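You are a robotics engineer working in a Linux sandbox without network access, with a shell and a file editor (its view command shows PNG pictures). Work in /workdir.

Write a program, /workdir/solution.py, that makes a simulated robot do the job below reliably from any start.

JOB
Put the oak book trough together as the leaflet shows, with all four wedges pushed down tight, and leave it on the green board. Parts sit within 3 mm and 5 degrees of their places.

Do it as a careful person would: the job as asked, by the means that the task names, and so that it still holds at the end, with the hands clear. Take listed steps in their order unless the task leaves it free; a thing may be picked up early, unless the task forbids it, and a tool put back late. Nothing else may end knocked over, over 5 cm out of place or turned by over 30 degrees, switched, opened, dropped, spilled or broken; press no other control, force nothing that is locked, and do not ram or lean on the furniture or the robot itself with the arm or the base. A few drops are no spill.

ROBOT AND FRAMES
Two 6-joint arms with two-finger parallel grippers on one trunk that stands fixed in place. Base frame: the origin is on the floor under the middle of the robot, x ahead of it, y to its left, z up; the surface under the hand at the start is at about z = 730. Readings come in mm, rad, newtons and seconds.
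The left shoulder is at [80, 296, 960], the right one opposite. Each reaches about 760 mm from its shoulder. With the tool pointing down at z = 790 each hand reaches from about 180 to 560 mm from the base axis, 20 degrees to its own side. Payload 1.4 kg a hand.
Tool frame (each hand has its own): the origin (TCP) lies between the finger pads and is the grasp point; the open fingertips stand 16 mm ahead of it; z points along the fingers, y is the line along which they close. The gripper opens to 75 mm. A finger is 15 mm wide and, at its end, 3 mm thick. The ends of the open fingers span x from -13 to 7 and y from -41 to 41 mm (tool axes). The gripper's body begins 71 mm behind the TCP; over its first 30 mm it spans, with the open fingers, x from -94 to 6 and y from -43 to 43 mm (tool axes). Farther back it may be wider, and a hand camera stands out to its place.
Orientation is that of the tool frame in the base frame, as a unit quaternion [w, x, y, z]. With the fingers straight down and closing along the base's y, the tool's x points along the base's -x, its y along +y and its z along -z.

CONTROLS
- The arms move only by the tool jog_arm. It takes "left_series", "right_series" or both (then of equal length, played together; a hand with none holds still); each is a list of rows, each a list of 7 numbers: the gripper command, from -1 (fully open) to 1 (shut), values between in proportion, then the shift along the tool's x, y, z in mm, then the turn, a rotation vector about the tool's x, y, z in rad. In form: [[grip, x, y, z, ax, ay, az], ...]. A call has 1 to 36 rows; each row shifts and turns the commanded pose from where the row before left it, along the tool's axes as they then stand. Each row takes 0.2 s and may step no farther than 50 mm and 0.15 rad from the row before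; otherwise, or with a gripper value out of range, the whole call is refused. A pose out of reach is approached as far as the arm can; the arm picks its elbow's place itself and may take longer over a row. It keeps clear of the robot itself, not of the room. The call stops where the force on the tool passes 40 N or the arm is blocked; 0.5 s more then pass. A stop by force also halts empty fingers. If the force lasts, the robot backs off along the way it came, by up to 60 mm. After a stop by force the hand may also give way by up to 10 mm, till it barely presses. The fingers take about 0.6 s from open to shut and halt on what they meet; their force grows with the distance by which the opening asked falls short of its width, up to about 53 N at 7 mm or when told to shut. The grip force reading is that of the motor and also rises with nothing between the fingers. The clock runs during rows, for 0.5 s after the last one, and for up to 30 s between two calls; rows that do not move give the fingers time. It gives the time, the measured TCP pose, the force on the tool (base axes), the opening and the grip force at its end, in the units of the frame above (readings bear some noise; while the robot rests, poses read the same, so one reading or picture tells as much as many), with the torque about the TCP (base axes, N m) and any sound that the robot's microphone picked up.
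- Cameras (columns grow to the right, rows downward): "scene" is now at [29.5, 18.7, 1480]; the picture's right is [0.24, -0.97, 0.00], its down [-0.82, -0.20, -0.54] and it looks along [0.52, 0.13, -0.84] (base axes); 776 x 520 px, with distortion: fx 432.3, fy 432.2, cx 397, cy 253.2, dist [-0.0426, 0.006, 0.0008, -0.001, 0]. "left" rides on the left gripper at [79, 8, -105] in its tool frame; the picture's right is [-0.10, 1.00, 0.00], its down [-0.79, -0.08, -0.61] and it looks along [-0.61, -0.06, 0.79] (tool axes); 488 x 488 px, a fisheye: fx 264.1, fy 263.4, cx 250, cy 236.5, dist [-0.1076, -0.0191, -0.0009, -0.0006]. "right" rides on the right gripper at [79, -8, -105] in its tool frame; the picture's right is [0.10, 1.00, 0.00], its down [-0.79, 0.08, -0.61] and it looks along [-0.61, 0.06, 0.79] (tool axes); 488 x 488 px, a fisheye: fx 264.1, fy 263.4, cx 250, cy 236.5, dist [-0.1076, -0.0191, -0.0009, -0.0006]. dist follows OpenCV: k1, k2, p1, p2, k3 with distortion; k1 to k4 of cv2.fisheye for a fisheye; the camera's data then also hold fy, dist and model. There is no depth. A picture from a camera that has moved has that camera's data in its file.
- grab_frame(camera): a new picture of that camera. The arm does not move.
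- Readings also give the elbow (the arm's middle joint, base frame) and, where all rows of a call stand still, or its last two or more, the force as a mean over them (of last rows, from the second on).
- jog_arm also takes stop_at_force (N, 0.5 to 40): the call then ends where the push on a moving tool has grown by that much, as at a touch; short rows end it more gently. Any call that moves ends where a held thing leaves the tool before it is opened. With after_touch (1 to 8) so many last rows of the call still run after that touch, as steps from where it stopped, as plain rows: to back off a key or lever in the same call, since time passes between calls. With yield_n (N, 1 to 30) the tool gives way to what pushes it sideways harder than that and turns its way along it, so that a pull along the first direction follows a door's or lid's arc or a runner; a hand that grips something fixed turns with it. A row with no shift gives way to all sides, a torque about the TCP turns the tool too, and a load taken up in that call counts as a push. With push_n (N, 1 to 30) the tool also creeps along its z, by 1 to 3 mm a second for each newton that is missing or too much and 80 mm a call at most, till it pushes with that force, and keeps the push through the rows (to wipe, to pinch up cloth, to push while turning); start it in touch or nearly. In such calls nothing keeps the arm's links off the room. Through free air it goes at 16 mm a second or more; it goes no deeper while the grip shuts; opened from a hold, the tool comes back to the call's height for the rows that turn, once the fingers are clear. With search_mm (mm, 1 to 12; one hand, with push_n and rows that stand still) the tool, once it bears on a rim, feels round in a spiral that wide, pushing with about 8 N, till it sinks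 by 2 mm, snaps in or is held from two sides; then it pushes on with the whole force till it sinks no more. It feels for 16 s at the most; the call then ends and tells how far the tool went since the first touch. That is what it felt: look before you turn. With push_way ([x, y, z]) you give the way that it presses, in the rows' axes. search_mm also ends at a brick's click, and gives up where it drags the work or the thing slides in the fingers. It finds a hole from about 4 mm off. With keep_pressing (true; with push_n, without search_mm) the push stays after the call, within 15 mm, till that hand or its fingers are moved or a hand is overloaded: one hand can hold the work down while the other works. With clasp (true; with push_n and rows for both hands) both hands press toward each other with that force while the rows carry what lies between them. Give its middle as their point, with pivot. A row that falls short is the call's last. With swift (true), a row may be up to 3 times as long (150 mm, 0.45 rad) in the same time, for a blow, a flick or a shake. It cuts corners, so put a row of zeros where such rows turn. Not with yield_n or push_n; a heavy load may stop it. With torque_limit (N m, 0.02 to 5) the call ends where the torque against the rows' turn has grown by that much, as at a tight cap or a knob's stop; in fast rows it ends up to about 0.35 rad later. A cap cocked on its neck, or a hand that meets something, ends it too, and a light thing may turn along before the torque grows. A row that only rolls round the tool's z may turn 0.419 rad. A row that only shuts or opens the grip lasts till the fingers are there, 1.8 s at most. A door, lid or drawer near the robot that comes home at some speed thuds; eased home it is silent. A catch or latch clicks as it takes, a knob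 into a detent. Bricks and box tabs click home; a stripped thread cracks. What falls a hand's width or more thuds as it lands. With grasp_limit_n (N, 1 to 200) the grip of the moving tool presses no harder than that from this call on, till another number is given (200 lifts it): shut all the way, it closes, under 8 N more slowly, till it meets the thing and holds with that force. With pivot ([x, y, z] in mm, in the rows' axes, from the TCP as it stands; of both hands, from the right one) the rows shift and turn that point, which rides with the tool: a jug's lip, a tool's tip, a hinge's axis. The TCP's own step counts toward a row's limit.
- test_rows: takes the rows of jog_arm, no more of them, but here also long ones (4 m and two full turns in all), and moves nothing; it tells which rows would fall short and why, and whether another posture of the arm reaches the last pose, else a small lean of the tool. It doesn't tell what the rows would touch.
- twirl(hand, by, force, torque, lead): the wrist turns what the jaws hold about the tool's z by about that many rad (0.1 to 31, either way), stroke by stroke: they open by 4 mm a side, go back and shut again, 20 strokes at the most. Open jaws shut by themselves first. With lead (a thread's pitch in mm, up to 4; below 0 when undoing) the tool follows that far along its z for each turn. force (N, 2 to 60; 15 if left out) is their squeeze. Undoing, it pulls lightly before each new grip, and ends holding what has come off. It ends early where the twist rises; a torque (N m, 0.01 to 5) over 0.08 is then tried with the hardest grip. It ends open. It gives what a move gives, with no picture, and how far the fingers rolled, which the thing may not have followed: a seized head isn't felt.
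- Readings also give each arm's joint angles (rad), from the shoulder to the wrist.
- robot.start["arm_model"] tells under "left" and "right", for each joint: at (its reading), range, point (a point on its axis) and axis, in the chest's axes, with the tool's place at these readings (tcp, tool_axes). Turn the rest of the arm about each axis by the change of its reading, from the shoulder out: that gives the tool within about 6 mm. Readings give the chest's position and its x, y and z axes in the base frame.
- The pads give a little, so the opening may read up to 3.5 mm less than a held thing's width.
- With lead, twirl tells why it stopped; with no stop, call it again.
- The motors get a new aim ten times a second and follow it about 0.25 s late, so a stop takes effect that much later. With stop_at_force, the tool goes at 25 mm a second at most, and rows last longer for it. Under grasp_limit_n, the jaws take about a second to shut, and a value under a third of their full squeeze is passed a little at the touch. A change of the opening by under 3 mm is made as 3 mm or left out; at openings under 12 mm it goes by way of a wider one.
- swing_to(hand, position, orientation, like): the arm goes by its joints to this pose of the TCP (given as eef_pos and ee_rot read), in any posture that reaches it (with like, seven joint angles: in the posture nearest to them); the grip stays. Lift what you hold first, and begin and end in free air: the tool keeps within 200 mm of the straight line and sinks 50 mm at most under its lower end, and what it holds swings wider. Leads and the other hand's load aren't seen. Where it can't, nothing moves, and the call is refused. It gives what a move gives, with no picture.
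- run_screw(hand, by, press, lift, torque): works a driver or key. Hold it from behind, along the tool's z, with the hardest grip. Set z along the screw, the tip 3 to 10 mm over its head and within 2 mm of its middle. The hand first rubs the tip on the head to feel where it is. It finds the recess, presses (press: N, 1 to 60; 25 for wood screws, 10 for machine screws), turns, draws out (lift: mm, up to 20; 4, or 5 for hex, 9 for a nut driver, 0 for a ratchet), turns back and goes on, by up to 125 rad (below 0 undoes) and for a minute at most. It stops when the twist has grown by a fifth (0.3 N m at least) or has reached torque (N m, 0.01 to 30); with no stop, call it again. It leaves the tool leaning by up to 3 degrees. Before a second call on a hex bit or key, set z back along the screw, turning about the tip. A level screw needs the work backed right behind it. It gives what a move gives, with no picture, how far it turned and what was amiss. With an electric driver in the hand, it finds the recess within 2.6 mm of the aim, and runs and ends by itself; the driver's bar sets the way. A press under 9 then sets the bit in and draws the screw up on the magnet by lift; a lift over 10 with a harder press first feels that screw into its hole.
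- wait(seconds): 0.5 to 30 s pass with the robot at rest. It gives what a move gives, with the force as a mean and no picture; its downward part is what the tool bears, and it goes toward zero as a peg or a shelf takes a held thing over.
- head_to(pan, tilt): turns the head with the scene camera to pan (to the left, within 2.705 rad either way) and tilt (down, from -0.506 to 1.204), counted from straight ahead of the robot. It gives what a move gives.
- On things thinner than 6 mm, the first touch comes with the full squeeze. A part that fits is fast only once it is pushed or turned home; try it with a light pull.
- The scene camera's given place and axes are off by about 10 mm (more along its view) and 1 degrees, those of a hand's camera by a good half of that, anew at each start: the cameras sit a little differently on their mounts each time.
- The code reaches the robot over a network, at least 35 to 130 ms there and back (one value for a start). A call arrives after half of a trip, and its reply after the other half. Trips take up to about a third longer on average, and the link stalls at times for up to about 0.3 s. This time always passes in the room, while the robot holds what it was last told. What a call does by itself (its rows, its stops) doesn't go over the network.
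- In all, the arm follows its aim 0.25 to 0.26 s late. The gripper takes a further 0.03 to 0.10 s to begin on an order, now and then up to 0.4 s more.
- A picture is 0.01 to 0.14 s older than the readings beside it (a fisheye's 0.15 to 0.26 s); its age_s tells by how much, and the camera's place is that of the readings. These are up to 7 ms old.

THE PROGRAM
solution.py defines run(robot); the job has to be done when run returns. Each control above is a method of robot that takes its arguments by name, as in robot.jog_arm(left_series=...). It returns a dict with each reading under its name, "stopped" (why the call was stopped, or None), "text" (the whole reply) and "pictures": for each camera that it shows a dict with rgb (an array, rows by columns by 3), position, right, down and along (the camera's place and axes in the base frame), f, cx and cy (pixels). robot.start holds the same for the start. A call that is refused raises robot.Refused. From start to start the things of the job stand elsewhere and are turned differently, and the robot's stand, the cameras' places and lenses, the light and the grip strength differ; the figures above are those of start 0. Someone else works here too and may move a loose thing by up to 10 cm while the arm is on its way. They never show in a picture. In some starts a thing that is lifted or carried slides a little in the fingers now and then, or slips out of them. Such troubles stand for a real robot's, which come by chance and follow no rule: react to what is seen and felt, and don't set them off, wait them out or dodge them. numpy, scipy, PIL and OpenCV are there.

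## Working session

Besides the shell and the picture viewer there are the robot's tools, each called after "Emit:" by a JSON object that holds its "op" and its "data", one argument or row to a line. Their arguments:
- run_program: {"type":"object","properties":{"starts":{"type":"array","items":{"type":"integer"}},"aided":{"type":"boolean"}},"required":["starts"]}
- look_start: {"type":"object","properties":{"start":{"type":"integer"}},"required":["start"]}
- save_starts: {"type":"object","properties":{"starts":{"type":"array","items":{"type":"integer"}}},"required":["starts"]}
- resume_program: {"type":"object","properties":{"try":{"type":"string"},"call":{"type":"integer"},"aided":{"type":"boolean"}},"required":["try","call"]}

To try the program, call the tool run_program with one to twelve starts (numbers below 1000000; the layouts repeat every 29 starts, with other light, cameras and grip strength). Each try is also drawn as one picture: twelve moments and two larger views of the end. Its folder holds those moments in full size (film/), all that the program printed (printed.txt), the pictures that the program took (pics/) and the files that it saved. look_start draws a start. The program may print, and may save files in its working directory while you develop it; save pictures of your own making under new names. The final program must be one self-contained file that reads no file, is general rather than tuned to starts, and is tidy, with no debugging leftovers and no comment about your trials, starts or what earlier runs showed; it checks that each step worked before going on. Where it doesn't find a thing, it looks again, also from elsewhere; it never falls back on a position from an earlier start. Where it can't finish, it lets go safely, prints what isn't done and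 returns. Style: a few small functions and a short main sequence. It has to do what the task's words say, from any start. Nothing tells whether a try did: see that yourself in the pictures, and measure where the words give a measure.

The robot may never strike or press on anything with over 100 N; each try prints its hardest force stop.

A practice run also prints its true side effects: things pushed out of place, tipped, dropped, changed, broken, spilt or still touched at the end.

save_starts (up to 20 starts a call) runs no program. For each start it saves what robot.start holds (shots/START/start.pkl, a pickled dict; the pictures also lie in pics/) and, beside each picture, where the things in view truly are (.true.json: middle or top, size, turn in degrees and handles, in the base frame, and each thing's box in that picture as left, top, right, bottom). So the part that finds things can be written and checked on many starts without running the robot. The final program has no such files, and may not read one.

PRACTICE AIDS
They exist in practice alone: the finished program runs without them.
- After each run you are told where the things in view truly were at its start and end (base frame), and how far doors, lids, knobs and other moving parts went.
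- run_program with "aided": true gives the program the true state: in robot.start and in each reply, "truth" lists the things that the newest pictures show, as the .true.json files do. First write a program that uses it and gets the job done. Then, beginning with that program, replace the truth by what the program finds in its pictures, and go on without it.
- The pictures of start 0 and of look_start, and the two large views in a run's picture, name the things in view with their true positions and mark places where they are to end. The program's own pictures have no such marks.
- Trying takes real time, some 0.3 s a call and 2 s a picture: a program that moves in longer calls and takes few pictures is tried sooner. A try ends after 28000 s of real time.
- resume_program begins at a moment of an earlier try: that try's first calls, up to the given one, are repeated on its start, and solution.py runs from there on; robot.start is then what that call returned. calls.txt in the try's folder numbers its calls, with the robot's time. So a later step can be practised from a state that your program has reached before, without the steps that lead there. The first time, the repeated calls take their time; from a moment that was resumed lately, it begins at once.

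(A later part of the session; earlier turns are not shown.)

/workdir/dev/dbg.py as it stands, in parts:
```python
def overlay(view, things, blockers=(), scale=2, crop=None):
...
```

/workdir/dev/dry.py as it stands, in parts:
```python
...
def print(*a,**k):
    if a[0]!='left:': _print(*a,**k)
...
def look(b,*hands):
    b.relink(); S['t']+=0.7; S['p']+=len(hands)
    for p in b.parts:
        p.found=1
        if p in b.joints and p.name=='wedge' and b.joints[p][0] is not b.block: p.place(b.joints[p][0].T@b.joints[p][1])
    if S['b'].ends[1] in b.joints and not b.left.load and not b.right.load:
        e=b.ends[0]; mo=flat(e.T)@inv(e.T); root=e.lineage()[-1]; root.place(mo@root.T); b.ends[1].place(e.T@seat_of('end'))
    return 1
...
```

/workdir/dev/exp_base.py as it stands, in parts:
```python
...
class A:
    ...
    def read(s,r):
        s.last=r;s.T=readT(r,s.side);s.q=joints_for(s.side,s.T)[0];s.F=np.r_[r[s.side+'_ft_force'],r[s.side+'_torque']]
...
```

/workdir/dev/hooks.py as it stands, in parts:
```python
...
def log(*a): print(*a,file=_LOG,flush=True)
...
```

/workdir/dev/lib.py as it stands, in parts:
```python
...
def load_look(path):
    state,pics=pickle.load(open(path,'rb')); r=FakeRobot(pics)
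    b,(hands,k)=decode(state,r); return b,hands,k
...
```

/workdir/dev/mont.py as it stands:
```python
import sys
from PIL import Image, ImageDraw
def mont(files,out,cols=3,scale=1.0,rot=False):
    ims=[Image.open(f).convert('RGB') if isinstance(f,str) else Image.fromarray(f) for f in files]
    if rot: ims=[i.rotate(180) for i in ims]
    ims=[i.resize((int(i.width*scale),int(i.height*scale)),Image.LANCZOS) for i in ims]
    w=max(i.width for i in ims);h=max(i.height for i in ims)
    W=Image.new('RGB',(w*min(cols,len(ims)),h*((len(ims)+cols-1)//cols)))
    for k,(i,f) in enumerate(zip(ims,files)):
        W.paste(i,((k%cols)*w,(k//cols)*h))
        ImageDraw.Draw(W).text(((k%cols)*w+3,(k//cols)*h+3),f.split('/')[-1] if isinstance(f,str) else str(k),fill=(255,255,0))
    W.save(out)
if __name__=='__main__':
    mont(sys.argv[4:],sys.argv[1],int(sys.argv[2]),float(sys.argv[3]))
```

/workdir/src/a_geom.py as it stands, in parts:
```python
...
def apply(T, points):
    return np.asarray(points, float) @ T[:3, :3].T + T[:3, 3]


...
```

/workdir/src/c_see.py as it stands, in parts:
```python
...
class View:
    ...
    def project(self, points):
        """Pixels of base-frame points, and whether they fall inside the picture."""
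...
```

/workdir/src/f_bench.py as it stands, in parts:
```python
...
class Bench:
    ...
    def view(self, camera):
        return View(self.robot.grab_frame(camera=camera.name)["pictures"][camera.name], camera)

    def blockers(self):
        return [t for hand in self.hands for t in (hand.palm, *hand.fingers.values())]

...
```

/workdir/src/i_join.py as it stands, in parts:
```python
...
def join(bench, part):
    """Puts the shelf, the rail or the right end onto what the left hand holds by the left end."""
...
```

Emit:
{"op": "run_program", "data": {
  "starts": [0,1,2,3,4,6,8,14,18,20,23,25],
  "aided": true
}}

```text
start 0: the program ran to its end; ended at 509 s after 387 calls; force stops 0; side effects: trough wedge01 is still touched; picture: runs/027_start0/film.png
truly, at the start (base frame, mm): green board top [432.0, 170.0, 740.0], turned -88.0 degrees; trough shelf middle [467.0, 171.0, 749.0], turned -88.0 degrees; trough rail middle [327.0, 166.0, 762.0], turned -88.0 degrees; trough end middle [453.0, 416.0, 808.0], turned -88.0 degrees; dark wedge middle [384.0, -167.0, 777.0], turned -88.0 degrees; dark wedge middle [424.0, -166.0, 777.0], turned -88.0 degrees; trough end middle [470.0, -74.0, 808.0], turned -88.0 degrees; dark wedge middle [464.0, -164.0, 777.0], turned -88.0 degrees; dark wedge middle [504.0, -163.0, 777.0], turned -88.0 degrees; turned knob middle [575.0, -512.0, 923.0], turned -90.0 degrees; book trough parts board middle [432.0, 170.0, 735.0], turned -88.0 degrees; split spindle middle [564.0, -435.0, 812.0], turned -90.0 degrees; spindle middle [575.0, -560.0, 826.0], turned -90.0 degrees; top rail middle [575.0, -630.0, 896.0], turned -90.0 degrees; spindle middle [575.0, -607.0, 826.0], turned -90.0 degrees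; split spindle middle [616.0, -435.0, 812.0], turned 10.0 degrees
truly, at the end (base frame, mm): green board top [432.0, 170.0, 740.0], turned -88.0 degrees; trough shelf middle [523.0, 231.0, 767.0], turned -68.0 degrees; trough rail middle [327.0, 166.0, 762.0], turned -88.0 degrees; trough end middle [499.0, 347.0, 808.0], turned -69.0 degrees; dark wedge middle [366.0, -112.0, 777.0], turned -72.0 degrees; dark wedge middle [321.0, -410.0, 996.0], turned 62.0 degrees; trough end middle [476.0, 15.0, 749.0], turned -129.0 degrees; dark wedge middle [444.0, -86.0, 777.0], turned -71.0 degrees; dark wedge middle [482.0, -74.0, 777.0], turned -71.0 degrees; turned knob middle [575.0, -512.0, 923.0], turned -90.0 degrees; split spindle middle [564.0, -435.0, 812.0], turned -90.0 degrees; spindle middle [575.0, -560.0, 826.0], turned -90.0 degrees; top rail middle [575.0, -630.0, 896.0], turned -90.0 degrees; split spindle middle [616.0, -435.0, 812.0], turned 10.0 degrees; spindle middle [575.0, -607.0, 826.0], turned -90.0 degrees; spindle block middle [590.0, -435.0, 741.0], turned -90.0 degrees
the right hand missed the wedge
the right hand has lost the wedge
the right hand has lost the wedge
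the right hand has lost the wedge
left: ['wedging the shelf on the left', 'putting the rail on', 'wedging the rail on the left', 'putting the end on', 'wedging the shelf on the right', 'wedging the rail on the right', 'putting the wedge block back'] [array([-0.26,  0.04]), array([0.19, 1.13]), array([ 0.09, -0.42]), array([-0.48, -0.17])]

start 1: the program ran to its end; ended at 1000 s after 936 calls; force stops 0; side effects: trough rail is still touched; picture: runs/027_start1/film.png
truly, at the start (base frame, mm): green board top [445.0, -56.0, 740.0], turned -90.0 degrees; trough shelf middle [480.0, -56.0, 749.0], turned -90.0 degrees; trough rail middle [340.0, -57.0, 762.0], turned -90.0 degrees; trough end middle [473.0, 189.0, 808.0], turned -90.0 degrees; dark wedge middle [388.0, -392.0, 777.0], turned -90.0 degrees; dark wedge middle [428.0, -391.0, 777.0], turned -90.0 degrees; trough end middle [477.0, -301.0, 808.0], turned -90.0 degrees; dark wedge middle [468.0, -391.0, 777.0], turned -90.0 degrees; dark wedge middle [508.0, -391.0, 777.0], turned -90.0 degrees; book trough parts board middle [445.0, -56.0, 735.0], turned -90.0 degrees; wedge block middle [448.0, -391.0, 755.0], turned -90.0 degrees; split spindle middle [564.0, -635.0, 812.0], turned -90.0 degrees; turned knob middle [575.0, -712.0, 923.0], turned -90.0 degrees
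truly, at the end (base frame, mm): green board top [445.0, -56.0, 740.0], turned -90.0 degrees; trough shelf middle [427.0, 16.0, 767.0], turned -87.0 degrees; trough rail middle [313.0, -435.0, 977.0], turned -136.0 degrees; trough end middle [442.0, 133.0, 809.0], turned -86.0 degrees; dark wedge middle [420.0, 149.0, 782.0], turned -86.0 degrees; dark wedge middle [365.0, -346.0, 777.0], turned -124.0 degrees; trough end middle [477.0, -301.0, 808.0], turned -90.0 degrees; dark wedge middle [398.0, -369.0, 777.0], turned -124.0 degrees; dark wedge middle [431.0, -391.0, 777.0], turned -124.0 degrees; wedge block middle [381.0, -357.0, 755.0], turned -124.0 degrees; split spindle middle [564.0, -635.0, 812.0], turned -90.0 degrees; turned knob middle [575.0, -712.0, 923.0], turned -90.0 degrees; split spindle middle [616.0, -635.0, 812.0], turned 10.0 degrees; spindle block middle [590.0, -635.0, 741.0], turned -90.0 degrees; spindle middle [575.0, -760.0, 826.0], turned -90.0 degrees
the rail does not enter
the rail does not enter
the rail does not enter
the rail does not enter
left: ['putting the rail on', 'wedging the rail on the left', 'putting the end on', 'wedging the shelf on the right', 'wedging the rail on the right', 'putting the wedge block back'] [array([-0.09, -1.06]), array([-0.07, -1.58]), array([ 0.11, -0.48]), array([ 0.53, -0.3 ]), array([-0.74,  1.6 ])]

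start 2: the program ran to its end; ended at 242 s after 163 calls; force stops 0; side effects: none; picture: runs/027_start2/film.png
truly, at the start (base frame, mm): green board top [438.0, 33.0, 740.0], turned -89.0 degrees; trough shelf middle [473.0, 34.0, 749.0], turned -89.0 degrees; trough rail middle [333.0, 31.0, 762.0], turned -89.0 degrees; trough end middle [462.0, 279.0, 808.0], turned -89.0 degrees; dark wedge middle [387.0, -303.0, 777.0], turned -89.0 degrees; dark wedge middle [427.0, -302.0, 777.0], turned -89.0 degrees; trough end middle [474.0, -211.0, 808.0], turned -89.0 degrees; dark wedge middle [467.0, -301.0, 777.0], turned -89.0 degrees; dark wedge middle [507.0, -300.0, 777.0], turned -89.0 degrees; book trough parts board middle [438.0, 33.0, 735.0], turned -89.0 degrees; turned knob middle [575.0, -612.0, 923.0], turned -90.0 degrees; split spindle middle [564.0, -535.0, 812.0], turned -90.0 degrees; spindle middle [575.0, -660.0, 826.0], turned -90.0 degrees; top rail middle [575.0, -730.0, 896.0], turned -90.0 degrees; spindle middle [575.0, -707.0, 826.0], turned -90.0 degrees; split spindle middle [616.0, -535.0, 812.0], turned 10.0 degrees
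truly, at the end (base frame, mm): green board top [438.0, 33.0, 740.0], turned -89.0 degrees; trough shelf middle [434.0, 111.0, 767.0], turned -79.0 degrees; trough rail middle [333.0, 31.0, 762.0], turned -89.0 degrees; trough end middle [432.0, 229.0, 809.0], turned -79.0 degrees; dark wedge middle [361.0, -274.0, 778.0], turned -111.0 degrees; dark wedge middle [396.0, -290.0, 777.0], turned -112.0 degrees; trough end middle [474.0, -211.0, 808.0], turned -89.0 degrees; dark wedge middle [433.0, -305.0, 777.0], turned -112.0 degrees; dark wedge middle [471.0, -320.0, 777.0], turned -112.0 degrees; wedge block middle [414.0, -298.0, 755.0], turned -112.0 degrees; book trough parts board middle [438.0, 33.0, 735.0], turned -89.0 degrees; split spindle middle [564.0, -535.0, 812.0], turned -90.0 degrees
the right hand missed the wedge
Stopped: the rail was not found again

start 3: the program ran to its end; ended at 442 s after 319 calls; force stops 0; side effects: trough rail is still touched; picture: runs/027_start3/film.png
truly, at the start (base frame, mm): green board top [432.0, 81.0, 740.0], turned -90.0 degrees; trough shelf middle [467.0, 81.0, 749.0], turned -90.0 degrees; trough rail middle [327.0, 81.0, 762.0], turned -90.0 degrees; trough end middle [462.0, 326.0, 808.0], turned -90.0 degrees; dark wedge middle [373.0, -254.0, 777.0], turned -90.0 degrees; dark wedge middle [413.0, -254.0, 777.0], turned -90.0 degrees; trough end middle [462.0, -164.0, 808.0], turned -90.0 degrees; dark wedge middle [453.0, -254.0, 777.0], turned -90.0 degrees; dark wedge middle [493.0, -254.0, 777.0], turned -90.0 degrees; book trough parts board middle [432.0, 81.0, 735.0], turned -90.0 degrees; wedge block middle [433.0, -254.0, 755.0], turned -90.0 degrees; book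 trough leaflet middle [723.0, 120.0, 863.0], turned -89.0 degrees
truly, at the end (base frame, mm): green board top [432.0, 81.0, 740.0], turned -90.0 degrees; trough shelf middle [333.0, 3.0, 767.0], turned -99.0 degrees; trough rail middle [200.0, 58.0, 773.0], turned -90.0 degrees; trough end middle [373.0, 113.0, 809.0], turned -99.0 degrees; dark wedge middle [355.0, 135.0, 778.0], turned -99.0 degrees; dark wedge middle [381.0, -218.0, 777.0], turned -99.0 degrees; trough end middle [462.0, -164.0, 808.0], turned -90.0 degrees; dark wedge middle [420.0, -224.0, 777.0], turned -99.0 degrees; dark wedge middle [460.0, -230.0, 777.0], turned -99.0 degrees; book trough parts board middle [432.0, 81.0, 735.0], turned -90.0 degrees; wedge block middle [400.0, -221.0, 755.0], turned -99.0 degrees
the hole for the rail is not where it was
Stopped: the shelf was not found again

start 4: the program ran to its end; ended at 960 s after 735 calls; force stops 3, the hardest at 40 N; side effects: trough end0 is still touched; trough end1 is still touched; picture: runs/027_start4/film.png
truly, at the start (base frame, mm): green board top [444.0, -24.0, 740.0], turned -90.0 degrees; trough shelf middle [479.0, -24.0, 749.0], turned -90.0 degrees; trough rail middle [339.0, -24.0, 762.0], turned -90.0 degrees; trough end middle [475.0, 221.0, 808.0], turned -90.0 degrees; dark wedge middle [384.0, -359.0, 777.0], turned -90.0 degrees; dark wedge middle [424.0, -359.0, 777.0], turned -90.0 degrees; trough end middle [474.0, -269.0, 808.0], turned -90.0 degrees; dark wedge middle [464.0, -359.0, 777.0], turned -90.0 degrees; dark wedge middle [504.0, -359.0, 777.0], turned -90.0 degrees; wedge block middle [444.0, -359.0, 755.0], turned -90.0 degrees; split spindle middle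 [564.0, -635.0, 812.0], turned -90.0 degrees; turned knob middle [575.0, -712.0, 923.0], turned -90.0 degrees; split spindle middle [616.0, -635.0, 812.0], turned 10.0 degrees; spindle middle [575.0, -760.0, 826.0], turned -90.0 degrees; spindle block middle [590.0, -635.0, 741.0], turned -90.0 degrees; top rail middle [575.0, -830.0, 896.0], turned -90.0 degrees
truly, at the end (base frame, mm): green board top [445.0, -24.0, 740.0], turned -90.0 degrees; trough shelf middle [456.0, 106.0, 769.0], turned -85.0 degrees; trough rail middle [522.0, 109.0, 837.0], turned -84.0 degrees; trough end middle [465.0, 225.0, 808.0], turned -85.0 degrees; dark wedge middle [443.0, 240.0, 780.0], turned -85.0 degrees; trough end middle [525.0, -68.0, 809.0], turned -86.0 degrees; dark wedge middle [401.0, -336.0, 777.0], turned -125.0 degrees; dark wedge middle [434.0, -359.0, 777.0], turned -125.0 degrees; book trough parts board middle [445.0, -24.0, 735.0], turned -90.0 degrees; book trough leaflet middle [749.0, 7.0, 863.0], turned -85.0 degrees; wedge block middle [385.0, -325.0, 755.0], turned -125.0 degrees
the wedge is not where it was
the hole for the end is not where it was
the right hand was stopped: stopped in row 3 (right hand): the force on the tool passed its limit at 40 N (the readings are from after the stop); the commanded pose is now the measured one
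Stopped: the right hand was stopped: stopped in row 1 (right hand): the force on the tool passed its limit at 40 N (the readings are from after the stop); the commanded pose is now the measured one

start 6: the program ran to its end; ended at 665 s after 712 calls; force stops 0; side effects: trough shelf is still touched; picture: runs/027_start6/film.png
truly, at the start (base frame, mm): green board top [397.0, 122.0, 740.0], turned -90.0 degrees; trough shelf middle [432.0, 122.0, 749.0], turned -90.0 degrees; trough rail middle [292.0, 122.0, 762.0], turned -90.0 degrees; trough end middle [427.0, 367.0, 808.0], turned -90.0 degrees; dark wedge middle [338.0, -213.0, 777.0], turned -90.0 degrees; dark wedge middle [378.0, -213.0, 777.0], turned -90.0 degrees; trough end middle [428.0, -123.0, 808.0], turned -90.0 degrees; dark wedge middle [418.0, -213.0, 777.0], turned -90.0 degrees; dark wedge middle [458.0, -213.0, 777.0], turned -90.0 degrees; book trough parts board middle [397.0, 122.0, 735.0], turned -90.0 degrees; wedge block middle [398.0, -213.0, 755.0], turned -90.0 degrees; book trough leaflet middle [713.0, 113.0, 863.0], turned -95.0 degrees
truly, at the end (base frame, mm): green board top [397.0, 122.0, 740.0], turned -90.0 degrees; trough shelf middle [298.0, -424.0, 987.0], turned -135.0 degrees; trough rail middle [292.0, 122.0, 762.0], turned -90.0 degrees; trough end middle [395.0, 321.0, 808.0], turned -90.0 degrees; dark wedge middle [338.0, -213.0, 777.0], turned -90.0 degrees; dark wedge middle [378.0, -213.0, 777.0], turned -90.0 degrees; trough end middle [428.0, -123.0, 808.0], turned -90.0 degrees; dark wedge middle [418.0, -213.0, 777.0], turned -90.0 degrees; dark wedge middle [458.0, -213.0, 777.0], turned -90.0 degrees; turned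 knob middle [525.0, -512.0, 923.0], turned -90.0 degrees; split spindle middle [514.0, -435.0, 812.0], turned -90.0 degrees; spindle middle [525.0, -559.0, 826.0], turned -90.0 degrees; top rail middle [525.0, -630.0, 896.0], turned -90.0 degrees; split spindle middle [566.0, -435.0, 812.0], turned 10.0 degrees; spindle middle [525.0, -606.0, 826.0], turned -90.0 degrees; wedge block middle [398.0, -213.0, 755.0], turned -90.0 degrees
the shelf does not enter
the shelf does not enter
the shelf does not enter
the shelf does not enter
left: ['putting the shelf on', 'wedging the shelf on the left', 'putting the rail on', 'wedging the rail on the left', 'putting the end on', 'wedging the shelf on the right', 'wedging the rail on the right'] [array([ 0.12, -0.81]), array([-0.06, -0.74]), array([-0.14, -0.88]), array([ 0.14, -0.26])]

start 8: the program ran to its end; ended at 1844 s after 1601 calls; force stops 0; side effects: trough end1 is still touched; picture: runs/027_start8/film.png
truly, at the start (base frame, mm): green board top [532.0, 78.0, 740.0], turned -90.0 degrees; trough shelf middle [567.0, 78.0, 749.0], turned -90.0 degrees; trough rail middle [427.0, 79.0, 762.0], turned -90.0 degrees; trough end middle [563.0, 323.0, 808.0], turned -90.0 degrees; dark wedge middle [470.0, -257.0, 777.0], turned -90.0 degrees; dark wedge middle [510.0, -257.0, 777.0], turned -90.0 degrees; trough end middle [561.0, -167.0, 808.0], turned -90.0 degrees; dark wedge middle [550.0, -257.0, 777.0], turned -90.0 degrees; dark wedge middle [590.0, -257.0, 777.0], turned -90.0 degrees; book trough parts board middle [532.0, 78.0, 735.0], turned -90.0 degrees; turned knob middle [675.0, -562.0, 923.0], turned -90.0 degrees; split spindle middle [664.0, -485.0, 812.0], turned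 -90.0 degrees; spindle middle [675.0, -610.0, 826.0], turned -90.0 degrees; top rail middle [675.0, -680.0, 896.0], turned -90.0 degrees; wedge block middle [530.0, -257.0, 755.0], turned -90.0 degrees; spindle middle [675.0, -657.0, 826.0], turned -90.0 degrees
truly, at the end (base frame, mm): green board top [533.0, 80.0, 740.0], turned -90.0 degrees; trough shelf middle [492.0, 146.0, 767.0], turned -109.0 degrees; trough rail middle [551.0, 116.0, 823.0], turned -109.0 degrees; trough end middle [549.0, 247.0, 809.0], turned -109.0 degrees; dark wedge middle [537.0, 276.0, 803.0], turned -109.0 degrees; dark wedge middle [595.0, 240.0, 856.0], turned -109.0 degrees; trough end middle [296.0, -451.0, 977.0], turned -43.0 degrees; dark wedge middle [501.0, -222.0, 777.0], turned -98.0 degrees; dark wedge middle [541.0, -227.0, 777.0], turned -98.0 degrees; wedge block middle [481.0, -219.0, 755.0], turned -98.0 degrees; turned knob middle [675.0, -562.0, 923.0], turned -90.0 degrees; split spindle middle [664.0, -485.0, 812.0], turned -90.0 degrees; spindle middle [675.0, -610.0, 826.0], turned -90.0 degrees
the end does not enter
the end does not enter
the end does not enter
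the end does not enter
left: ['putting the end on', 'wedging the shelf on the right', 'wedging the rail on the right', 'putting the wedge block back'] [array([-0.87,  0.44]), array([-0.62, -0.25]), array([-0.25,  0.38]), array([ 2.7 , 25.81]), array([-1.92, -0.1 ]), array([0.82, 7.52])]

start 14: the program ran to its end; ended at 1094 s after 1112 calls; force stops 0; side effects: trough rail is still touched; picture: runs/027_start14/film.png
truly, at the start (base frame, mm): green board top [436.0, 107.0, 740.0], turned -89.0 degrees; trough shelf middle [471.0, 107.0, 749.0], turned -89.0 degrees; trough rail middle [331.0, 104.0, 762.0], turned -89.0 degrees; trough end middle [460.0, 352.0, 808.0], turned -89.0 degrees; dark wedge middle [385.0, -230.0, 777.0], turned -89.0 degrees; dark wedge middle [424.0, -229.0, 777.0], turned -89.0 degrees; trough end middle [472.0, -138.0, 808.0], turned -89.0 degrees; dark wedge middle [464.0, -228.0, 777.0], turned -89.0 degrees; dark wedge middle [504.0, -227.0, 777.0], turned -89.0 degrees; turned knob middle [575.0, -612.0, 923.0], turned -90.0 degrees; book trough parts board middle [436.0, 107.0, 735.0], turned -89.0 degrees; split spindle middle [564.0, -535.0, 812.0], turned -90.0 degrees; spindle middle [575.0, -659.0, 826.0], turned -90.0 degrees; split spindle middle [616.0, -535.0, 812.0], turned 10.0 degrees; top rail middle [575.0, -730.0, 896.0], turned -90.0 degrees; spindle block middle [590.0, -535.0, 741.0], turned -90.0 degrees
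truly, at the end (base frame, mm): green board top [436.0, 107.0, 740.0], turned -89.0 degrees; trough shelf middle [399.0, 187.0, 767.0], turned -101.0 degrees; trough rail middle [291.0, -426.0, 980.0], turned -134.0 degrees; trough end middle [442.0, 296.0, 809.0], turned -101.0 degrees; dark wedge middle [425.0, 318.0, 780.0], turned -101.0 degrees; dark wedge middle [391.0, -192.0, 777.0], turned -96.0 degrees; trough end middle [472.0, -137.0, 808.0], turned -89.0 degrees; dark wedge middle [431.0, -196.0, 777.0], turned -96.0 degrees; dark wedge middle [471.0, -201.0, 777.0], turned -96.0 degrees; turned knob middle [575.0, -612.0, 923.0], turned -90.0 degrees; split spindle middle [564.0, -535.0, 812.0], turned -90.0 degrees; wedge block middle [411.0, -194.0, 755.0], turned -96.0 degrees; split spindle middle [616.0, -535.0, 812.0], turned 10.0 degrees; spindle middle [575.0, -659.0, 826.0], turned -90.0 degrees; spindle block middle [590.0, -535.0, 741.0], turned -90.0 degrees; top rail middle [575.0, -730.0, 896.0], turned -90.0 degrees
the rail does not enter
the rail does not enter
the rail does not enter
the rail does not enter
left: ['putting the rail on', 'wedging the rail on the left', 'putting the end on', 'wedging the shelf on the right', 'wedging the rail on the right', 'putting the wedge block back'] [array([-0.12, -1.05]), array([ 0.16, -0.84]), array([ 0.38, -0.66]), array([ 0.17, -0.  ]), array([-0.44, -0.23])]

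start 18: the program ran to its end; ended at 1464 s after 1214 calls; force stops 0; side effects: trough end1 is still touched; picture: runs/027_start18/film.png
truly, at the start (base frame, mm): green board top [475.0, 84.0, 740.0], turned -89.0 degrees; trough shelf middle [510.0, 85.0, 749.0], turned -89.0 degrees; trough rail middle [370.0, 82.0, 762.0], turned -89.0 degrees; trough end middle [500.0, 330.0, 808.0], turned -89.0 degrees; dark wedge middle [421.0, -252.0, 777.0], turned -89.0 degrees; dark wedge middle [461.0, -251.0, 777.0], turned -89.0 degrees; trough end middle [509.0, -160.0, 808.0], turned -89.0 degrees; dark wedge middle [501.0, -250.0, 777.0], turned -89.0 degrees; dark wedge middle [541.0, -249.0, 777.0], turned -89.0 degrees; book trough parts board middle [475.0, 84.0, 735.0], turned -89.0 degrees; wedge block middle [481.0, -251.0, 755.0], turned -89.0 degrees; turned knob middle [625.0, -612.0, 923.0], turned -90.0 degrees; split spindle middle [614.0, -535.0, 812.0], turned -90.0 degrees; spindle middle [625.0, -660.0, 826.0], turned -90.0 degrees; split spindle middle [666.0, -535.0, 812.0], turned 10.0 degrees
truly, at the end (base frame, mm): green board top [476.0, 86.0, 740.0], turned -89.0 degrees; trough shelf middle [435.0, 207.0, 767.0], turned -97.0 degrees; trough rail middle [502.0, 189.0, 823.0], turned -96.0 degrees; trough end middle [470.0, 318.0, 809.0], turned -97.0 degrees; dark wedge middle [452.0, 340.0, 780.0], turned -97.0 degrees; dark wedge middle [516.0, 320.0, 867.0], turned -97.0 degrees; trough end middle [342.0, -443.0, 979.0], turned -40.0 degrees; dark wedge middle [469.0, -214.0, 777.0], turned -98.0 degrees; dark wedge middle [508.0, -219.0, 777.0], turned -98.0 degrees; turned knob middle [625.0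, -612.0, 923.0], turned -90.0 degrees; split spindle middle [614.0, -535.0, 812.0], turned -90.0 degrees; wedge block middle [449.0, -212.0, 755.0], turned -98.0 degrees; split spindle middle [666.0, -535.0, 812.0], turned 10.0 degrees; spindle middle [625.0, -660.0, 826.0], turned -90.0 degrees; spindle block middle [640.0, -535.0, 741.0], turned -90.0 degrees; top rail middle [625.0, -730.0, 896.0], turned -90.0 degrees
the wedge is not where it was
the end does not enter
the end does not enter
the end does not enter
left: ['putting the end on', 'wedging the shelf on the right', 'wedging the rail on the right', 'putting the wedge block back'] [array([-0.35, -0.41]), array([0.24, 0.04]), array([-0.17,  0.02]), array([-0.8 ,  0.81]), array([-1.76, -0.3 ]), array([ 2.16, 18.71])]

start 20: the program ran to its end; ended at 15 s after 5 calls; force stops 0; side effects: none; picture: runs/027_start20/film.png
truly, at the start (base frame, mm): green board top [393.0, 1.0, 740.0], turned -90.0 degrees; trough shelf middle [428.0, 1.0, 749.0], turned -90.0 degrees; trough rail middle [288.0, 0.0, 762.0], turned -90.0 degrees; trough end middle [421.0, 246.0, 808.0], turned -90.0 degrees; dark wedge middle [336.0, -335.0, 777.0], turned -90.0 degrees; dark wedge middle [376.0, -334.0, 777.0], turned -90.0 degrees; trough end middle [425.0, -244.0, 808.0], turned -90.0 degrees; dark wedge middle [416.0, -334.0, 777.0], turned -90.0 degrees; dark wedge middle [456.0, -334.0, 777.0], turned -90.0 degrees; book trough parts board middle [393.0, 1.0, 735.0], turned -90.0 degrees; turned knob middle [525.0, -612.0, 923.0], turned -90.0 degrees; wedge block middle [396.0, -334.0, 755.0], turned -90.0 degrees; split spindle middle [514.0, -535.0, 812.0], turned -90.0 degrees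; spindle middle [525.0, -659.0, 826.0], turned -90.0 degrees; top rail middle [525.0, -730.0, 896.0], turned -90.0 degrees; book trough leaflet middle [704.0, 68.0, 863.0], turned -99.0 degrees
truly, at the end (base frame, mm): green board top [393.0, 1.0, 740.0], turned -90.0 degrees; trough shelf middle [428.0, 1.0, 749.0], turned -90.0 degrees; trough rail middle [288.0, 0.0, 762.0], turned -90.0 degrees; trough end middle [421.0, 246.0, 808.0], turned -90.0 degrees; dark wedge middle [336.0, -335.0, 777.0], turned -90.0 degrees; dark wedge middle [376.0, -334.0, 777.0], turned -90.0 degrees; trough end middle [425.0, -244.0, 808.0], turned -90.0 degrees; dark wedge middle [416.0, -334.0, 777.0], turned -90.0 degrees; dark wedge middle [456.0, -334.0, 777.0], turned -90.0 degrees; wedge block middle [396.0, -334.0, 755.0], turned -90.0 degrees; turned knob middle [525.0, -612.0, 923.0], turned -90.0 degrees; split spindle middle [514.0, -535.0, 812.0], turned -90.0 degrees; split spindle middle [566.0, -535.0, 812.0], turned 10.0 degrees; spindle middle [525.0, -659.0, 826.0], turned -90.0 degrees; spindle block middle [540.0, -535.0, 741.0], turned -90.0 degrees; top rail middle [525.0, -730.0, 896.0], turned -90.0 degrees
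Stopped: a shelf was not found

start 23: the program ran to its end; ended at 12 s after 5 calls; force stops 0; side effects: none; picture: runs/027_start23/film.png
truly, at the start (base frame, mm): green board top [526.0, 162.0, 740.0], turned -90.0 degrees; trough shelf middle [561.0, 162.0, 749.0], turned -90.0 degrees; trough rail middle [421.0, 162.0, 762.0], turned -90.0 degrees; trough end middle [555.0, 407.0, 808.0], turned -90.0 degrees; dark wedge middle [468.0, -173.0, 777.0], turned -90.0 degrees; dark wedge middle [508.0, -173.0, 777.0], turned -90.0 degrees; trough end middle [558.0, -83.0, 808.0], turned -90.0 degrees; dark wedge middle [548.0, -173.0, 777.0], turned -90.0 degrees; dark wedge middle [588.0, -172.0, 777.0], turned -90.0 degrees; turned knob middle [675.0, -512.0, 923.0], turned -90.0 degrees; book trough parts board middle [526.0, 162.0, 735.0], turned -90.0 degrees; split spindle middle [664.0, -435.0, 812.0], turned -90.0 degrees; spindle middle [675.0, -560.0, 826.0], turned -90.0 degrees; top rail middle [675.0, -630.0, 896.0], turned -90.0 degrees; spindle middle [675.0, -607.0, 826.0], turned -90.0 degrees; spindle middle [675.0, -654.0, 826.0], turned -90.0 degrees
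truly, at the end (base frame, mm): green board top [526.0, 162.0, 740.0], turned -90.0 degrees; trough shelf middle [561.0, 162.0, 749.0], turned -90.0 degrees; trough rail middle [421.0, 162.0, 762.0], turned -90.0 degrees; trough end middle [555.0, 407.0, 808.0], turned -90.0 degrees; dark wedge middle [468.0, -173.0, 777.0], turned -90.0 degrees; dark wedge middle [508.0, -173.0, 777.0], turned -90.0 degrees; trough end middle [558.0, -83.0, 808.0], turned -90.0 degrees; dark wedge middle [548.0, -173.0, 777.0], turned -90.0 degrees; dark wedge middle [588.0, -172.0, 777.0], turned -90.0 degrees; turned knob middle [675.0, -512.0, 923.0], turned -90.0 degrees; split spindle middle [664.0, -435.0, 812.0], turned -90.0 degrees; wedge block middle [528.0, -173.0, 755.0], turned -90.0 degrees; spindle middle [675.0, -560.0, 826.0], turned -90.0 degrees; book trough parts board middle [526.0, 162.0, 735.0], turned -90.0 degrees; top rail middle [675.0, -630.0, 896.0], turned -90.0 degrees
Stopped: a shelf was not found

start 25: the program ran to its end; ended at 379 s after 240 calls; force stops 0; side effects: trough wedge01 is still touched; picture: runs/027_start25/film.png
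truly, at the start (base frame, mm): green board top [481.0, -55.0, 740.0], turned -90.0 degrees; trough shelf middle [516.0, -55.0, 749.0], turned -90.0 degrees; trough rail middle [376.0, -56.0, 762.0], turned -90.0 degrees; trough end middle [511.0, 190.0, 808.0], turned -90.0 degrees; dark wedge middle [422.0, -391.0, 777.0], turned -90.0 degrees; dark wedge middle [462.0, -390.0, 777.0], turned -90.0 degrees; trough end middle [512.0, -300.0, 808.0], turned -90.0 degrees; dark wedge middle [502.0, -390.0, 777.0], turned -90.0 degrees; dark wedge middle [542.0, -390.0, 777.0], turned -90.0 degrees; book trough parts board middle [481.0, -55.0, 735.0], turned -90.0 degrees; wedge block middle [482.0, -390.0, 755.0], turned -90.0 degrees
truly, at the end (base frame, mm): green board top [481.0, -55.0, 740.0], turned -90.0 degrees; trough shelf middle [493.0, 45.0, 767.0], turned -89.0 degrees; trough rail middle [376.0, -56.0, 762.0], turned -90.0 degrees; trough end middle [513.0, 162.0, 808.0], turned -90.0 degrees; dark wedge middle [415.0, -309.0, 777.0], turned -72.0 degrees; dark wedge middle [348.0, -412.0, 999.0], turned 74.0 degrees; trough end middle [555.0, -240.0, 808.0], turned -146.0 degrees; dark wedge middle [493.0, -285.0, 778.0], turned -72.0 degrees; dark wedge middle [529.0, -270.0, 778.0], turned -72.0 degrees; wedge block middle [472.0, -290.0, 755.0], turned -72.0 degrees; split spindle middle [614.0, -585.0, 812.0], turned -90.0 degrees; turned knob middle [625.0, -662.0, 923.0], turned -90.0 degrees; split spindle middle [666.0, -585.0, 812.0], turned 10.0 degrees; spindle block middle [640.0, -585.0, 741.0], turned -90.0 degrees; spindle middle [625.0, -710.0, 826.0], turned -90.0 degrees
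the right hand missed the wedge
the right hand has lost the wedge
the right hand has lost the wedge
the right hand has lost the wedge
left: ['wedging the shelf on the left', 'putting the rail on', 'wedging the rail on the left', 'putting the end on', 'wedging the shelf on the right', 'wedging the rail on the right', 'putting the wedge block back'] [array([-1.38,  4.05]), array([0.11, 2.65]), array([ 0.17, -0.22]), array([-0.61, -0.31])]
```

```bash
cd /workdir; sed -n '/^join shelf/,$p' runs/027_start6/log.txt | cut -c1-150 | sed -n '14,62p'
```

```text
  look 5 t=52 (0.2s) 0.96 l[-0.1 -1.   1.3  0.1  0.   0.1] s0.96/134 e0.91/175
  look 6 t=56 (0.2s) 0.97 l[-0.4 -0.3  0.5  0.1  0.2  0.1] s0.98/132 e0.94/191
bring_together shelf
  choose bring_together [407.48 323.07 740.     0.     0.     0.12] 0.60 (2.1s)
  choose make_way  1.00 (0.0s)
lift left hand 8
  look 7 t=62 (0.2s) 0.95 l[-0.7 -0.  -0.3 -0.1  0.1  0. ] s0.98/131 e0.89/169
  look 8 t=65 (0.3s) 0.96 l[ 1.   1.4 -1.5  0.  -0.2 -0.2] s0.98/173 r1.00/102 e0.89/169
  look 9 t=68 (0.3s) 0.96 l[ 0.5  0.   0.6  0.1 -0.1 -0.1] s0.98/178 r1.00/97 e0.89/170
  look 10 t=70 (0.5s) 0.96 l[ 0.2 -0.2  0.   0.   0.   0.1] r[-1.2  0.6 -0.4 -0.   0.1  0.2] s0.97/397 r0.98/239 e0.94/17 e0.89/214
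feed right hand
  look 11 t=72 (0.6s) 0.97 l[-0.  -0.1  0.1 -0.  -0.  -0. ] r[ 2.  -1.8  0.8  0.  -0.  -0.2] s0.98/393 r0.97/234 e1.00/13 e0.91/213
    misfit [ 5.76 -6.2   8.76  1.   -0.6  -0.07]
  look 12 t=77 (0.5s) 0.97 l[ 0.1 -0.3  0.2  0.   0.   0. ] r[-0.7  0.2 -0.4 -0.  -0.   0.2] s0.96/390 r1.00/237 e1.00/13 e0.92/219
    misfit [-1.27 -3.31 -0.08 -0.45  0.03 -0.09]
  look 13 t=79 (0.5s) 0.97 l[-0.1 -0.1 -0.   0.  -0.   0. ] r[ 0.2 -0.2 -0.2  0.1 -0.  -0.1] s0.96/391 r1.00/237 e1.00/13 e0.94/207
    misfit [ 0.19 -2.52  0.82 -0.25  0.16 -0.45]
  look 14 t=83 (0.4s) 0.97 l[-0.1 -0.1 -0.   0.  -0.   0. ] r[-0.4 -0.   0.3  0.   0.1  0.1] s0.96/391 r1.00/237 e1.00/13 e0.91/219
    misfit [-0.55 -2.75  0.71 -0.35 -0.45 -0.03]
  look 15 t=84 (0.6s) 0.97 l[-0.1 -0.1  0.  -0.   0.   0. ] r[-0.2  0.4 -0.2  0.  -0.   0.1] s0.97/389 r1.00/236 e1.00/13 e0.91/219
    misfit [-0.56 -2.8   0.72 -0.37 -0.69 -0.06]
  look 16 t=94 (0.5s) 0.98 l[ 0.1 -0.2 -0.   0.1 -0.   0. ] r[ 0.4 -0.5  0.  -0.  -0.  -0.1] s0.99/388 r1.00/237 e1.00/15 e0.92/208
    misfit [ 0.43  0.96  0.87 -0.52 -0.66 -2.22]
  look 17 t=98 (0.5s) 0.97 l[ 0.  -0.1 -0.   0.1 -0.  -0. ] r[ 0.7 -0.7  0.1  0.   0.1 -0. ] s0.98/389 r1.00/236 e1.00/15 e0.89/222
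    misfit [ 0.62  0.52  0.14 -0.72 -0.65 -2.1 ]
  look 18 t=101 (0.5s) 0.97 l[-0.1  0.2 -0.   0.1 -0.  -0.1] r[-0.  -0.4 -0.   0.1 -0.  -0.1] s0.98/390 r1.00/235 e1.00/15 e0.89/218
    misfit [ 0.67  0.66  0.27 -0.87 -0.69 -2.07]
  look 19 t=105 (0.5s) 0.97 l[-0.   0.2  0.   0.1 -0.  -0.1] r[ 0.   0.3 -0.  -0.1 -0.1 -0.1] s0.98/388 r1.00/236 e1.00/14 e0.90/216
    misfit [-0.22  1.18  0.75 -0.91 -1.01 -1.77]
  look 20 t=108 (0.5s) 0.96 l[ 0.1  0.  -0.1  0.  -0.   0. ] r[-2.   1.8  0.1 -0.1  0.1  0.4] s0.97/389 r0.98/234 e1.00/14 e0.90/221
    misfit [-2.6  -2.94 -1.01 -0.3  -0.21  0.01]
  look 21 t=112 (0.5s) 0.96 l[-0. -0. -0.  0. -0.  0.] r[ 0.1 -0.2 -0.2  0.  -0.1 -0. ] s0.97/388 r0.98/233 e1.00/14 e0.89/219
    misfit [ 0.13 -2.17  0.03 -0.13  0.22 -0.83]
  look 22 t=120 (0.5s) 0.97 l[-0.1 -0.1  0.  -0.  -0.   0. ] r[ 1.1 -0.9 -0.1  0.1  0.  -0.2] s0.98/389 r0.99/232 e1.00/15 e0.90/211
    misfit [ 0.14  1.26  1.05 -0.04 -1.03 -1.54]
  look 23 t=124 (0.5s) 0.98 l[ 0.1 -0.1  0.  -0.   0.   0. ] r[ 0.2 -0.2  0.1 -0.   0.   0.1] s0.99/389 r1.00/234 e1.00/15 e0.92/221
    misfit [-0.03  1.83  0.5  -0.1  -0.69 -1.96]
  look 24 t=129 (0.5s) 0.98 l[ 0.1 -0.   0.   0.   0.   0. ] r[-0.5 -0.   0.  -0.  -0.   0.1] s0.99/389 r1.00/234 e1.00/15 e0.93/221
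    misfit [-0.11  1.86  0.39 -0.17 -0.88 -2.05]
  look 25 t=133 (0.4s) 0.98 l[-0.1 -0.  -0.   0.  -0.   0. ] r[ 0.5 -0.4 -0.  -0.1  0.1 -0.1] s0.99/384 r1.00/236 e1.00/15 e0.91/220
    misfit [-0.31  2.38  0.61 -0.18 -0.81 -2.26]
  look 26 t=136 (0.5s) 0.97 l[ 0.   0.1 -0.1 -0.  -0.  -0. ] r[-1.1  1.3  0.3  0.1  0.   0.1] s0.98/391 r0.97/232 e1.00/13 e0.91/211
    misfit [ 1.99 -1.62  4.41  0.29 -0.09 -0.44]
  look 27 t=142 (0.4s) 0.97 l[ 0.1  0.2 -0.1 -0.  -0.  -0. ] r[ 0.6 -0.5 -0.4 -0.1 -0.1 -0.1] s0.96/390 r0.98/233 e1.00/13 e0.93/220
    misfit [ 0.65 -3.93  0.11 -0.69 -0.56 -0.08]
  look 28 t=149 (0.4s) 0.97 l[-0.  -0.1  0.  -0.   0.  -0. ] r[ 0.2 -0.3 -0.1  0.1 -0.  -0.1] s0.98/389 r0.98/233 e1.00/13 e0.92/221
    misfit [ 0.94 -2.76  1.12 -0.43 -0.62 -0.24]
  look 29 t=153 (0.5s) 0.97 l[-0.1  0.  -0.  -0.  -0.   0. ] r[ 0.5 -0.1  0.3 -0.1  0.   0.1] s0.96/391 r0.99/234 e1.00/13 e0.92/217
    misfit [ 0.33 -2.32  0.74 -0.54 -0.6  -0.21]
```

```bash
cd /workdir; for d in runs/027_*; do echo $d $(stat -c '%y' $d/s000.pkl | cut -c12-19) $(ls -t $d/k*.pkl 2>/dev/null| head -1 | xargs -r stat -c '%y' | cut -c12-19) $(stat -c '%y' $d/film.png | cut -c12-19) $(wc -l < $d/calls.txt) $(grep -c grab_frame $d/calls.txt); done; nproc; du -sh runs; df -h /workdir | tail -1
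```

```text
runs/027_start0 21:36:53 22:00:51 00:00:00 387 103
runs/027_start1 21:35:37 22:33:02 00:00:00 936 291
runs/027_start14 21:36:46 22:37:20 00:00:00 1112 338
runs/027_start18 21:38:23 23:00:49 00:00:00 1214 314
runs/027_start2 21:35:33 21:48:23 00:00:00 163 40
runs/027_start20 21:38:27 00:00:00 5 1
runs/027_start23 21:38:22 00:00:00 5 1
runs/027_start25 21:38:25 21:55:01 00:00:00 240 53
runs/027_start3 21:37:01 21:59:03 00:00:00 319 84
runs/027_start4 21:35:29 22:29:37 00:00:00 735 197
runs/027_start6 21:35:36 22:17:20 00:00:00 712 247
runs/027_start8 21:36:55 23:24:28 00:00:00 1601 410
2
2.0G	runs
/dev/vda        252G  3.6G   78G   5% /
```

```bash
cd /workdir; cat > dev/feeds.py <<'E'
import sys,re,glob
# compact view of the misfits in every feed
for d in sorted(glob.glob('/workdir/runs/%03d_*'%int(sys.argv[1]))):
    step='';cur=None;look=0;n=0
    for l in list(open(d+'/log.txt'))+['end']:
        w=l.split()
        if w[0]=='look': look=w[1]; continue
        if w[0] in('join','set_wedge'): step=' '.join(w)
        if w[0]=='misfit' and cur is not None:
            v=[float(x) for x in re.findall(r'-?\d+\.?\d*',l)]
            cur.append('%s(%.1f %.1f %.1f|%.0f %.0f %.0f)'%(look,*v)); continue
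        if cur is not None and w[0]!='SOUND':
            n+=1
            if len(sys.argv)<3 or sys.argv[2] in step: print(d.split('_')[-1],step,len(cur),' '.join(cur[:int(sys.argv[3]) if len(sys.argv)>3 else 9]))
            cur=None
        if w[0]=='feed': cur=[]
E
python3 dev/feeds.py 27 join 8 | awk '!s[$1 $3]++'
```

```text
start0 join shelf 23 18(0.7 -7.1 6.3|0 -0 0) 19(-0.8 -2.8 -0.3|-0 -1 0) 20(-1.3 -2.3 0.5|-0 -1 0) 21(-0.3 -2.3 0.3|-0 -0 -0) 22(0.5 0.1 -1.2|-1 0 -2) 23(-0.2 2.6 -0.3|-0 -0 -2) 24(0.2 2.6 -0.4|-0 -0 -2) 25(-0.2 2.5 -0.2|-0 -1 -2)
start1 join shelf 7 11(-0.5 -6.4 2.9|1 -0 0) 12(1.5 -3.9 -0.2|-0 -0 -1) 13(-1.4 -0.7 0.1|-0 -1 -0) 14(-0.2 -0.8 0.2|-0 -1 -1) 15(-0.0 4.2 0.2|-0 -0 -2) 16(-0.2 -26.8 0.2|-0 -0 -0) 17(0.0 -0.1 -0.3|-0 0 -0)
start1 join rail 20 71(-0.0 -8.9 -7.9|0 2 0) 72(-0.2 0.2 1.4|1 1 -0) 73(0.1 -0.9 -0.3|1 1 0) 74(2.1 -2.1 -1.1|1 1 -1) 75(4.7 0.1 -0.9|1 1 -1) 76(5.0 -0.1 -1.1|1 1 -1) 77(5.6 -0.3 -1.4|1 1 -0) 78(-3.2 -3.1 -4.7|0 1 0)
start14 join shelf 21 11(2.5 -6.5 5.4|1 -1 0) 12(-0.2 -2.4 0.0|-0 -1 -0) 13(-0.3 1.9 -0.2|-1 -0 -2) 14(-0.2 2.5 -0.3|-1 0 -2) 15(-0.2 2.6 -0.2|-1 -0 -2) 16(-0.4 2.8 0.1|-1 -1 -2) 17(-0.8 -2.3 3.1|0 -0 -0) 18(1.6 -2.9 0.2|-0 -1 -1)
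start14 join rail 27 80(1.8 -6.9 10.0|1 -0 0) 81(-0.8 -5.4 -0.7|-1 0 -1) 82(-0.1 -4.4 1.2|-0 -0 -1) 83(-0.4 -4.6 0.5|-1 -0 -1) 84(1.4 -4.1 0.6|-1 -0 -2) 85(1.4 0.3 1.0|-1 -0 -3) 86(0.5 1.4 0.2|-1 -1 -3) 87(0.6 1.4 0.6|-1 -0 -3)
start18 join shelf 5 11(-5.2 -6.7 -11.5|-0 1 0) 12(-0.4 -0.2 0.1|2 -0 0) 13(-0.3 4.9 -0.5|1 0 -1) 14(-0.1 -26.6 -0.1|-0 -0 -0) 15(0.2 -0.5 -0.2|-1 0 -0)
start18 join rail 5 64(3.7 -7.7 3.4|0 -0 -0) 65(-0.3 0.4 0.1|0 0 0) 66(1.1 3.4 -0.3|0 0 -1) 67(0.6 -25.4 0.2|-0 -0 -0) 68(0.3 0.2 0.1|-1 0 -0)
start18 join end 27 112(1.6 -7.7 11.7|-1 -1 -1) 113(6.5 -5.5 12.0|-1 -0 -1) 114(11.2 -3.0 11.8|-1 -1 -1) 115(10.6 -2.1 12.2|-1 -2 -1) 116(10.1 -1.5 13.6|-1 -2 -1) 117(10.6 -3.3 13.4|-1 -3 -1) 118(10.7 -2.3 13.2|-2 -2 -1) 119(11.0 -1.9 13.0|-2 -2 -1)
start2 join shelf 5 11(6.3 -7.2 -2.5|-0 -0 -0) 12(-0.1 -0.1 0.6|1 0 0) 13(-0.2 4.4 -0.3|1 1 -1) 14(0.0 -25.2 -0.1|-0 0 -0) 15(0.1 0.1 -0.3|-1 0 -0)
start25 join shelf 6 11(-3.7 -9.4 -8.3|-0 1 0) 12(1.4 -2.9 0.2|0 0 -0) 13(0.2 -0.6 -0.1|0 0 -0) 14(-0.5 3.7 0.4|0 0 -1) 15(-0.2 -23.0 0.2|-0 0 0) 16(0.0 0.1 -0.2|-1 -0 -0)
start3 join shelf 8 11(-2.0 -6.0 4.8|1 -0 0) 12(2.0 -4.0 0.1|1 0 -1) 13(-0.1 -2.4 0.2|1 0 -1) 14(0.1 2.9 -0.5|0 -1 -2) 15(0.1 3.0 -0.4|0 -1 -2) 16(0.1 3.2 -0.4|0 -1 -2) 17(0.4 -25.4 -0.1|-0 0 -0) 18(-0.0 -0.1 -0.2|-0 0 -0)
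start3 join rail 1 67(-235.6 82.1 -88.2|-9 1 10)
start4 join shelf 7 11(3.2 -10.7 2.1|-0 -1 -0) 12(-1.2 -0.3 -0.0|-0 -0 -0) 13(-0.1 -0.3 -0.3|-0 0 -1) 14(0.5 3.9 -0.6|-0 -0 -1) 15(-0.3 -26.6 -0.2|-0 0 -0) 16(-0.2 -1.0 -0.5|-1 -0 -0) 17(0.2 0.0 -0.4|-1 0 -0)
start4 join rail 7 63(5.4 -7.1 0.8|0 -0 -0) 64(0.0 -1.1 -0.7|-0 -1 1) 65(1.2 5.7 0.1|-1 1 -0) 66(0.9 -25.8 -0.5|1 0 -0) 67(0.6 -1.4 0.4|-0 0 0) 68(0.7 -1.0 0.2|-0 1 -0) 69(0.9 0.1 -0.1|0 1 -0)
start4 join end 22 113(0.6 -6.4 12.5|-1 -0 0) 114(8.9 -2.1 13.2|-0 -1 -0) 115(8.2 -1.7 13.4|-0 -1 -0) 116(8.7 -1.9 13.5|-0 -1 -0) 117(9.1 -1.8 13.8|-0 -2 -0) 118(9.4 -2.6 13.1|-1 -2 -0) 119(9.2 -0.6 13.0|-2 -2 -1) 120(9.9 -0.5 12.6|-2 -1 -1)
start6 join shelf 23 11(5.8 -6.2 8.8|1 -1 -0) 12(-1.3 -3.3 -0.1|-0 0 -0) 13(0.2 -2.5 0.8|-0 0 -0) 14(-0.6 -2.8 0.7|-0 -0 -0) 15(-0.6 -2.8 0.7|-0 -1 -0) 16(0.4 1.0 0.9|-1 -1 -2) 17(0.6 0.5 0.1|-1 -1 -2) 18(0.7 0.7 0.3|-1 -1 -2)
start8 join shelf 9 18(0.2 -3.1 7.2|1 -1 0) 19(-0.0 -3.1 0.1|-0 -1 -0) 20(0.0 -3.2 0.1|-0 -1 -0) 21(-0.0 -3.2 -0.1|-0 -1 -0) 22(-0.1 -3.1 0.0|-0 -1 -0) 23(-0.2 1.5 0.1|-0 -1 -2) 24(-0.6 3.3 0.5|-0 -0 -2) 25(-0.2 -23.5 0.4|0 -0 -0)
start8 join rail 16 79(0.8 -9.7 4.9|0 -0 -0) 80(-1.8 -4.1 -2.3|-1 1 -1) 81(-0.3 -2.1 -0.3|0 0 -1) 82(0.4 1.9 -0.6|1 -0 -2) 83(0.5 2.8 -0.4|2 -1 -2) 84(0.6 2.6 -0.6|2 -2 -2) 85(0.5 2.6 -0.5|2 -2 -2) 86(-1.1 -2.4 6.4|1 -0 0)
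start8 join end 27 135(-0.5 -5.8 4.7|-0 -0 -0) 136(-0.0 -5.8 4.8|-0 -0 -0) 137(0.4 -5.6 4.7|-0 -0 -0) 138(0.9 -5.3 4.8|-0 -0 0) 139(1.5 -5.3 5.0|-0 -0 0) 140(2.0 -5.9 5.2|-0 0 1) 141(1.1 -1.6 6.0|-0 -0 1) 142(1.5 -1.6 5.7|-0 -0 1)
```

```bash
cd /workdir; python3 dev/feeds.py 27 wedge 12; cat > /tmp/v.py <<'E'
exec(open('/workdir/dev/lib.py').read())
b,hands,k=load_look('/workdir/runs/027_start6/k025.pkl'); b.look(*hands)
ims=[]
for h in hands:
    v=b.view(h.camera); p=v.project(apply(b.shelf.T,[[0,164,0]]))[0][0].astype(int)
    for raw in (1,0):
        im=overlay(v,[] if raw else b.parts,b.blockers(),8)[(p[1]-40)*8:(p[1]+40)*8,(p[0]-45)*8:(p[0]+45)*8][::-1,::-1]; ims.append(np.ascontiguousarray(im))
mont(ims,'/tmp/a.png',2)
E
python3 /tmp/v.py
```

```text
start1 set_wedge left hand shelf 9 42(-1.1 5.4 7.7|0 -0 -0) 43(0.3 -0.4 -2.0|-0 -1 -1) 44(1.5 0.3 -0.2|-0 -1 -2) 45(1.5 -0.3 -0.6|-1 -1 -2) 46(1.9 0.1 -0.4|-0 -1 -2) 47(2.0 0.2 -0.3|-1 0 -1) 48(0.8 1.2 2.0|-0 0 -0) 49(0.3 -0.6 1.6|0 0 -1) 50(-0.3 0.0 -6.5|0 0 -1)
start14 set_wedge left hand shelf 6 57(-0.8 2.9 4.0|-0 0 -0) 58(1.0 2.8 -2.1|2 0 -1) 59(0.0 -1.0 -4.0|-1 1 -1) 60(-0.0 -1.7 -1.1|-1 1 -0) 61(-0.2 0.5 -3.0|-0 2 0) 62(0.3 -0.8 -7.4|-1 1 -2)
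start18 set_wedge left hand shelf 4 41(-4.3 5.6 0.9|0 1 -0) 42(0.3 -1.3 0.3|-1 -1 -2) 43(0.2 -0.4 0.5|-1 -0 -1) 44(0.3 0.7 -4.6|-1 -1 -2)
start18 set_wedge left hand rail 4 88(-2.7 7.3 4.2|1 0 -0) 89(-0.2 -1.3 0.1|-0 -1 -2) 90(-0.1 1.1 0.5|-1 -1 -1) 91(-0.4 -0.6 -6.0|-1 -1 -2)
start3 set_wedge left hand shelf 6 42(-0.6 9.8 0.8|5 -0 -1) 43(0.7 4.0 -1.2|1 -0 -1) 44(0.6 4.8 -1.0|2 0 -1) 45(0.5 5.8 -0.5|2 1 -2) 46(0.6 6.6 -0.3|3 1 -2) 47(0.9 6.1 -6.6|1 2 -3)
start4 set_wedge left hand shelf 3 39(1.6 4.5 4.5|0 -0 0) 40(-0.4 1.2 0.7|0 0 -0) 41(-0.5 1.8 -6.9|-0 1 -0)
start4 set_wedge left hand rail 4 86(-2.0 4.9 3.3|0 1 -0) 87(-0.3 1.5 -1.1|0 1 -0) 88(0.5 0.5 -0.5|0 0 -1) 89(-0.5 0.7 -7.3|-0 1 -1)
start8 set_wedge left hand shelf 6 52(-3.4 2.6 1.3|-0 1 0) 53(0.9 9.8 1.3|5 -0 -0) 54(0.6 5.6 -1.0|-0 -0 -1) 55(0.7 4.3 -1.1|-1 -1 -2) 56(0.8 4.3 -1.0|-1 -1 -2) 57(0.1 4.6 -5.1|-1 -1 -2)
start8 set_wedge left hand rail 3 113(-2.5 6.6 1.1|-0 1 -0) 114(0.0 1.0 0.7|-0 -1 -2) 115(-0.7 1.7 -10.2|0 1 -1)
```

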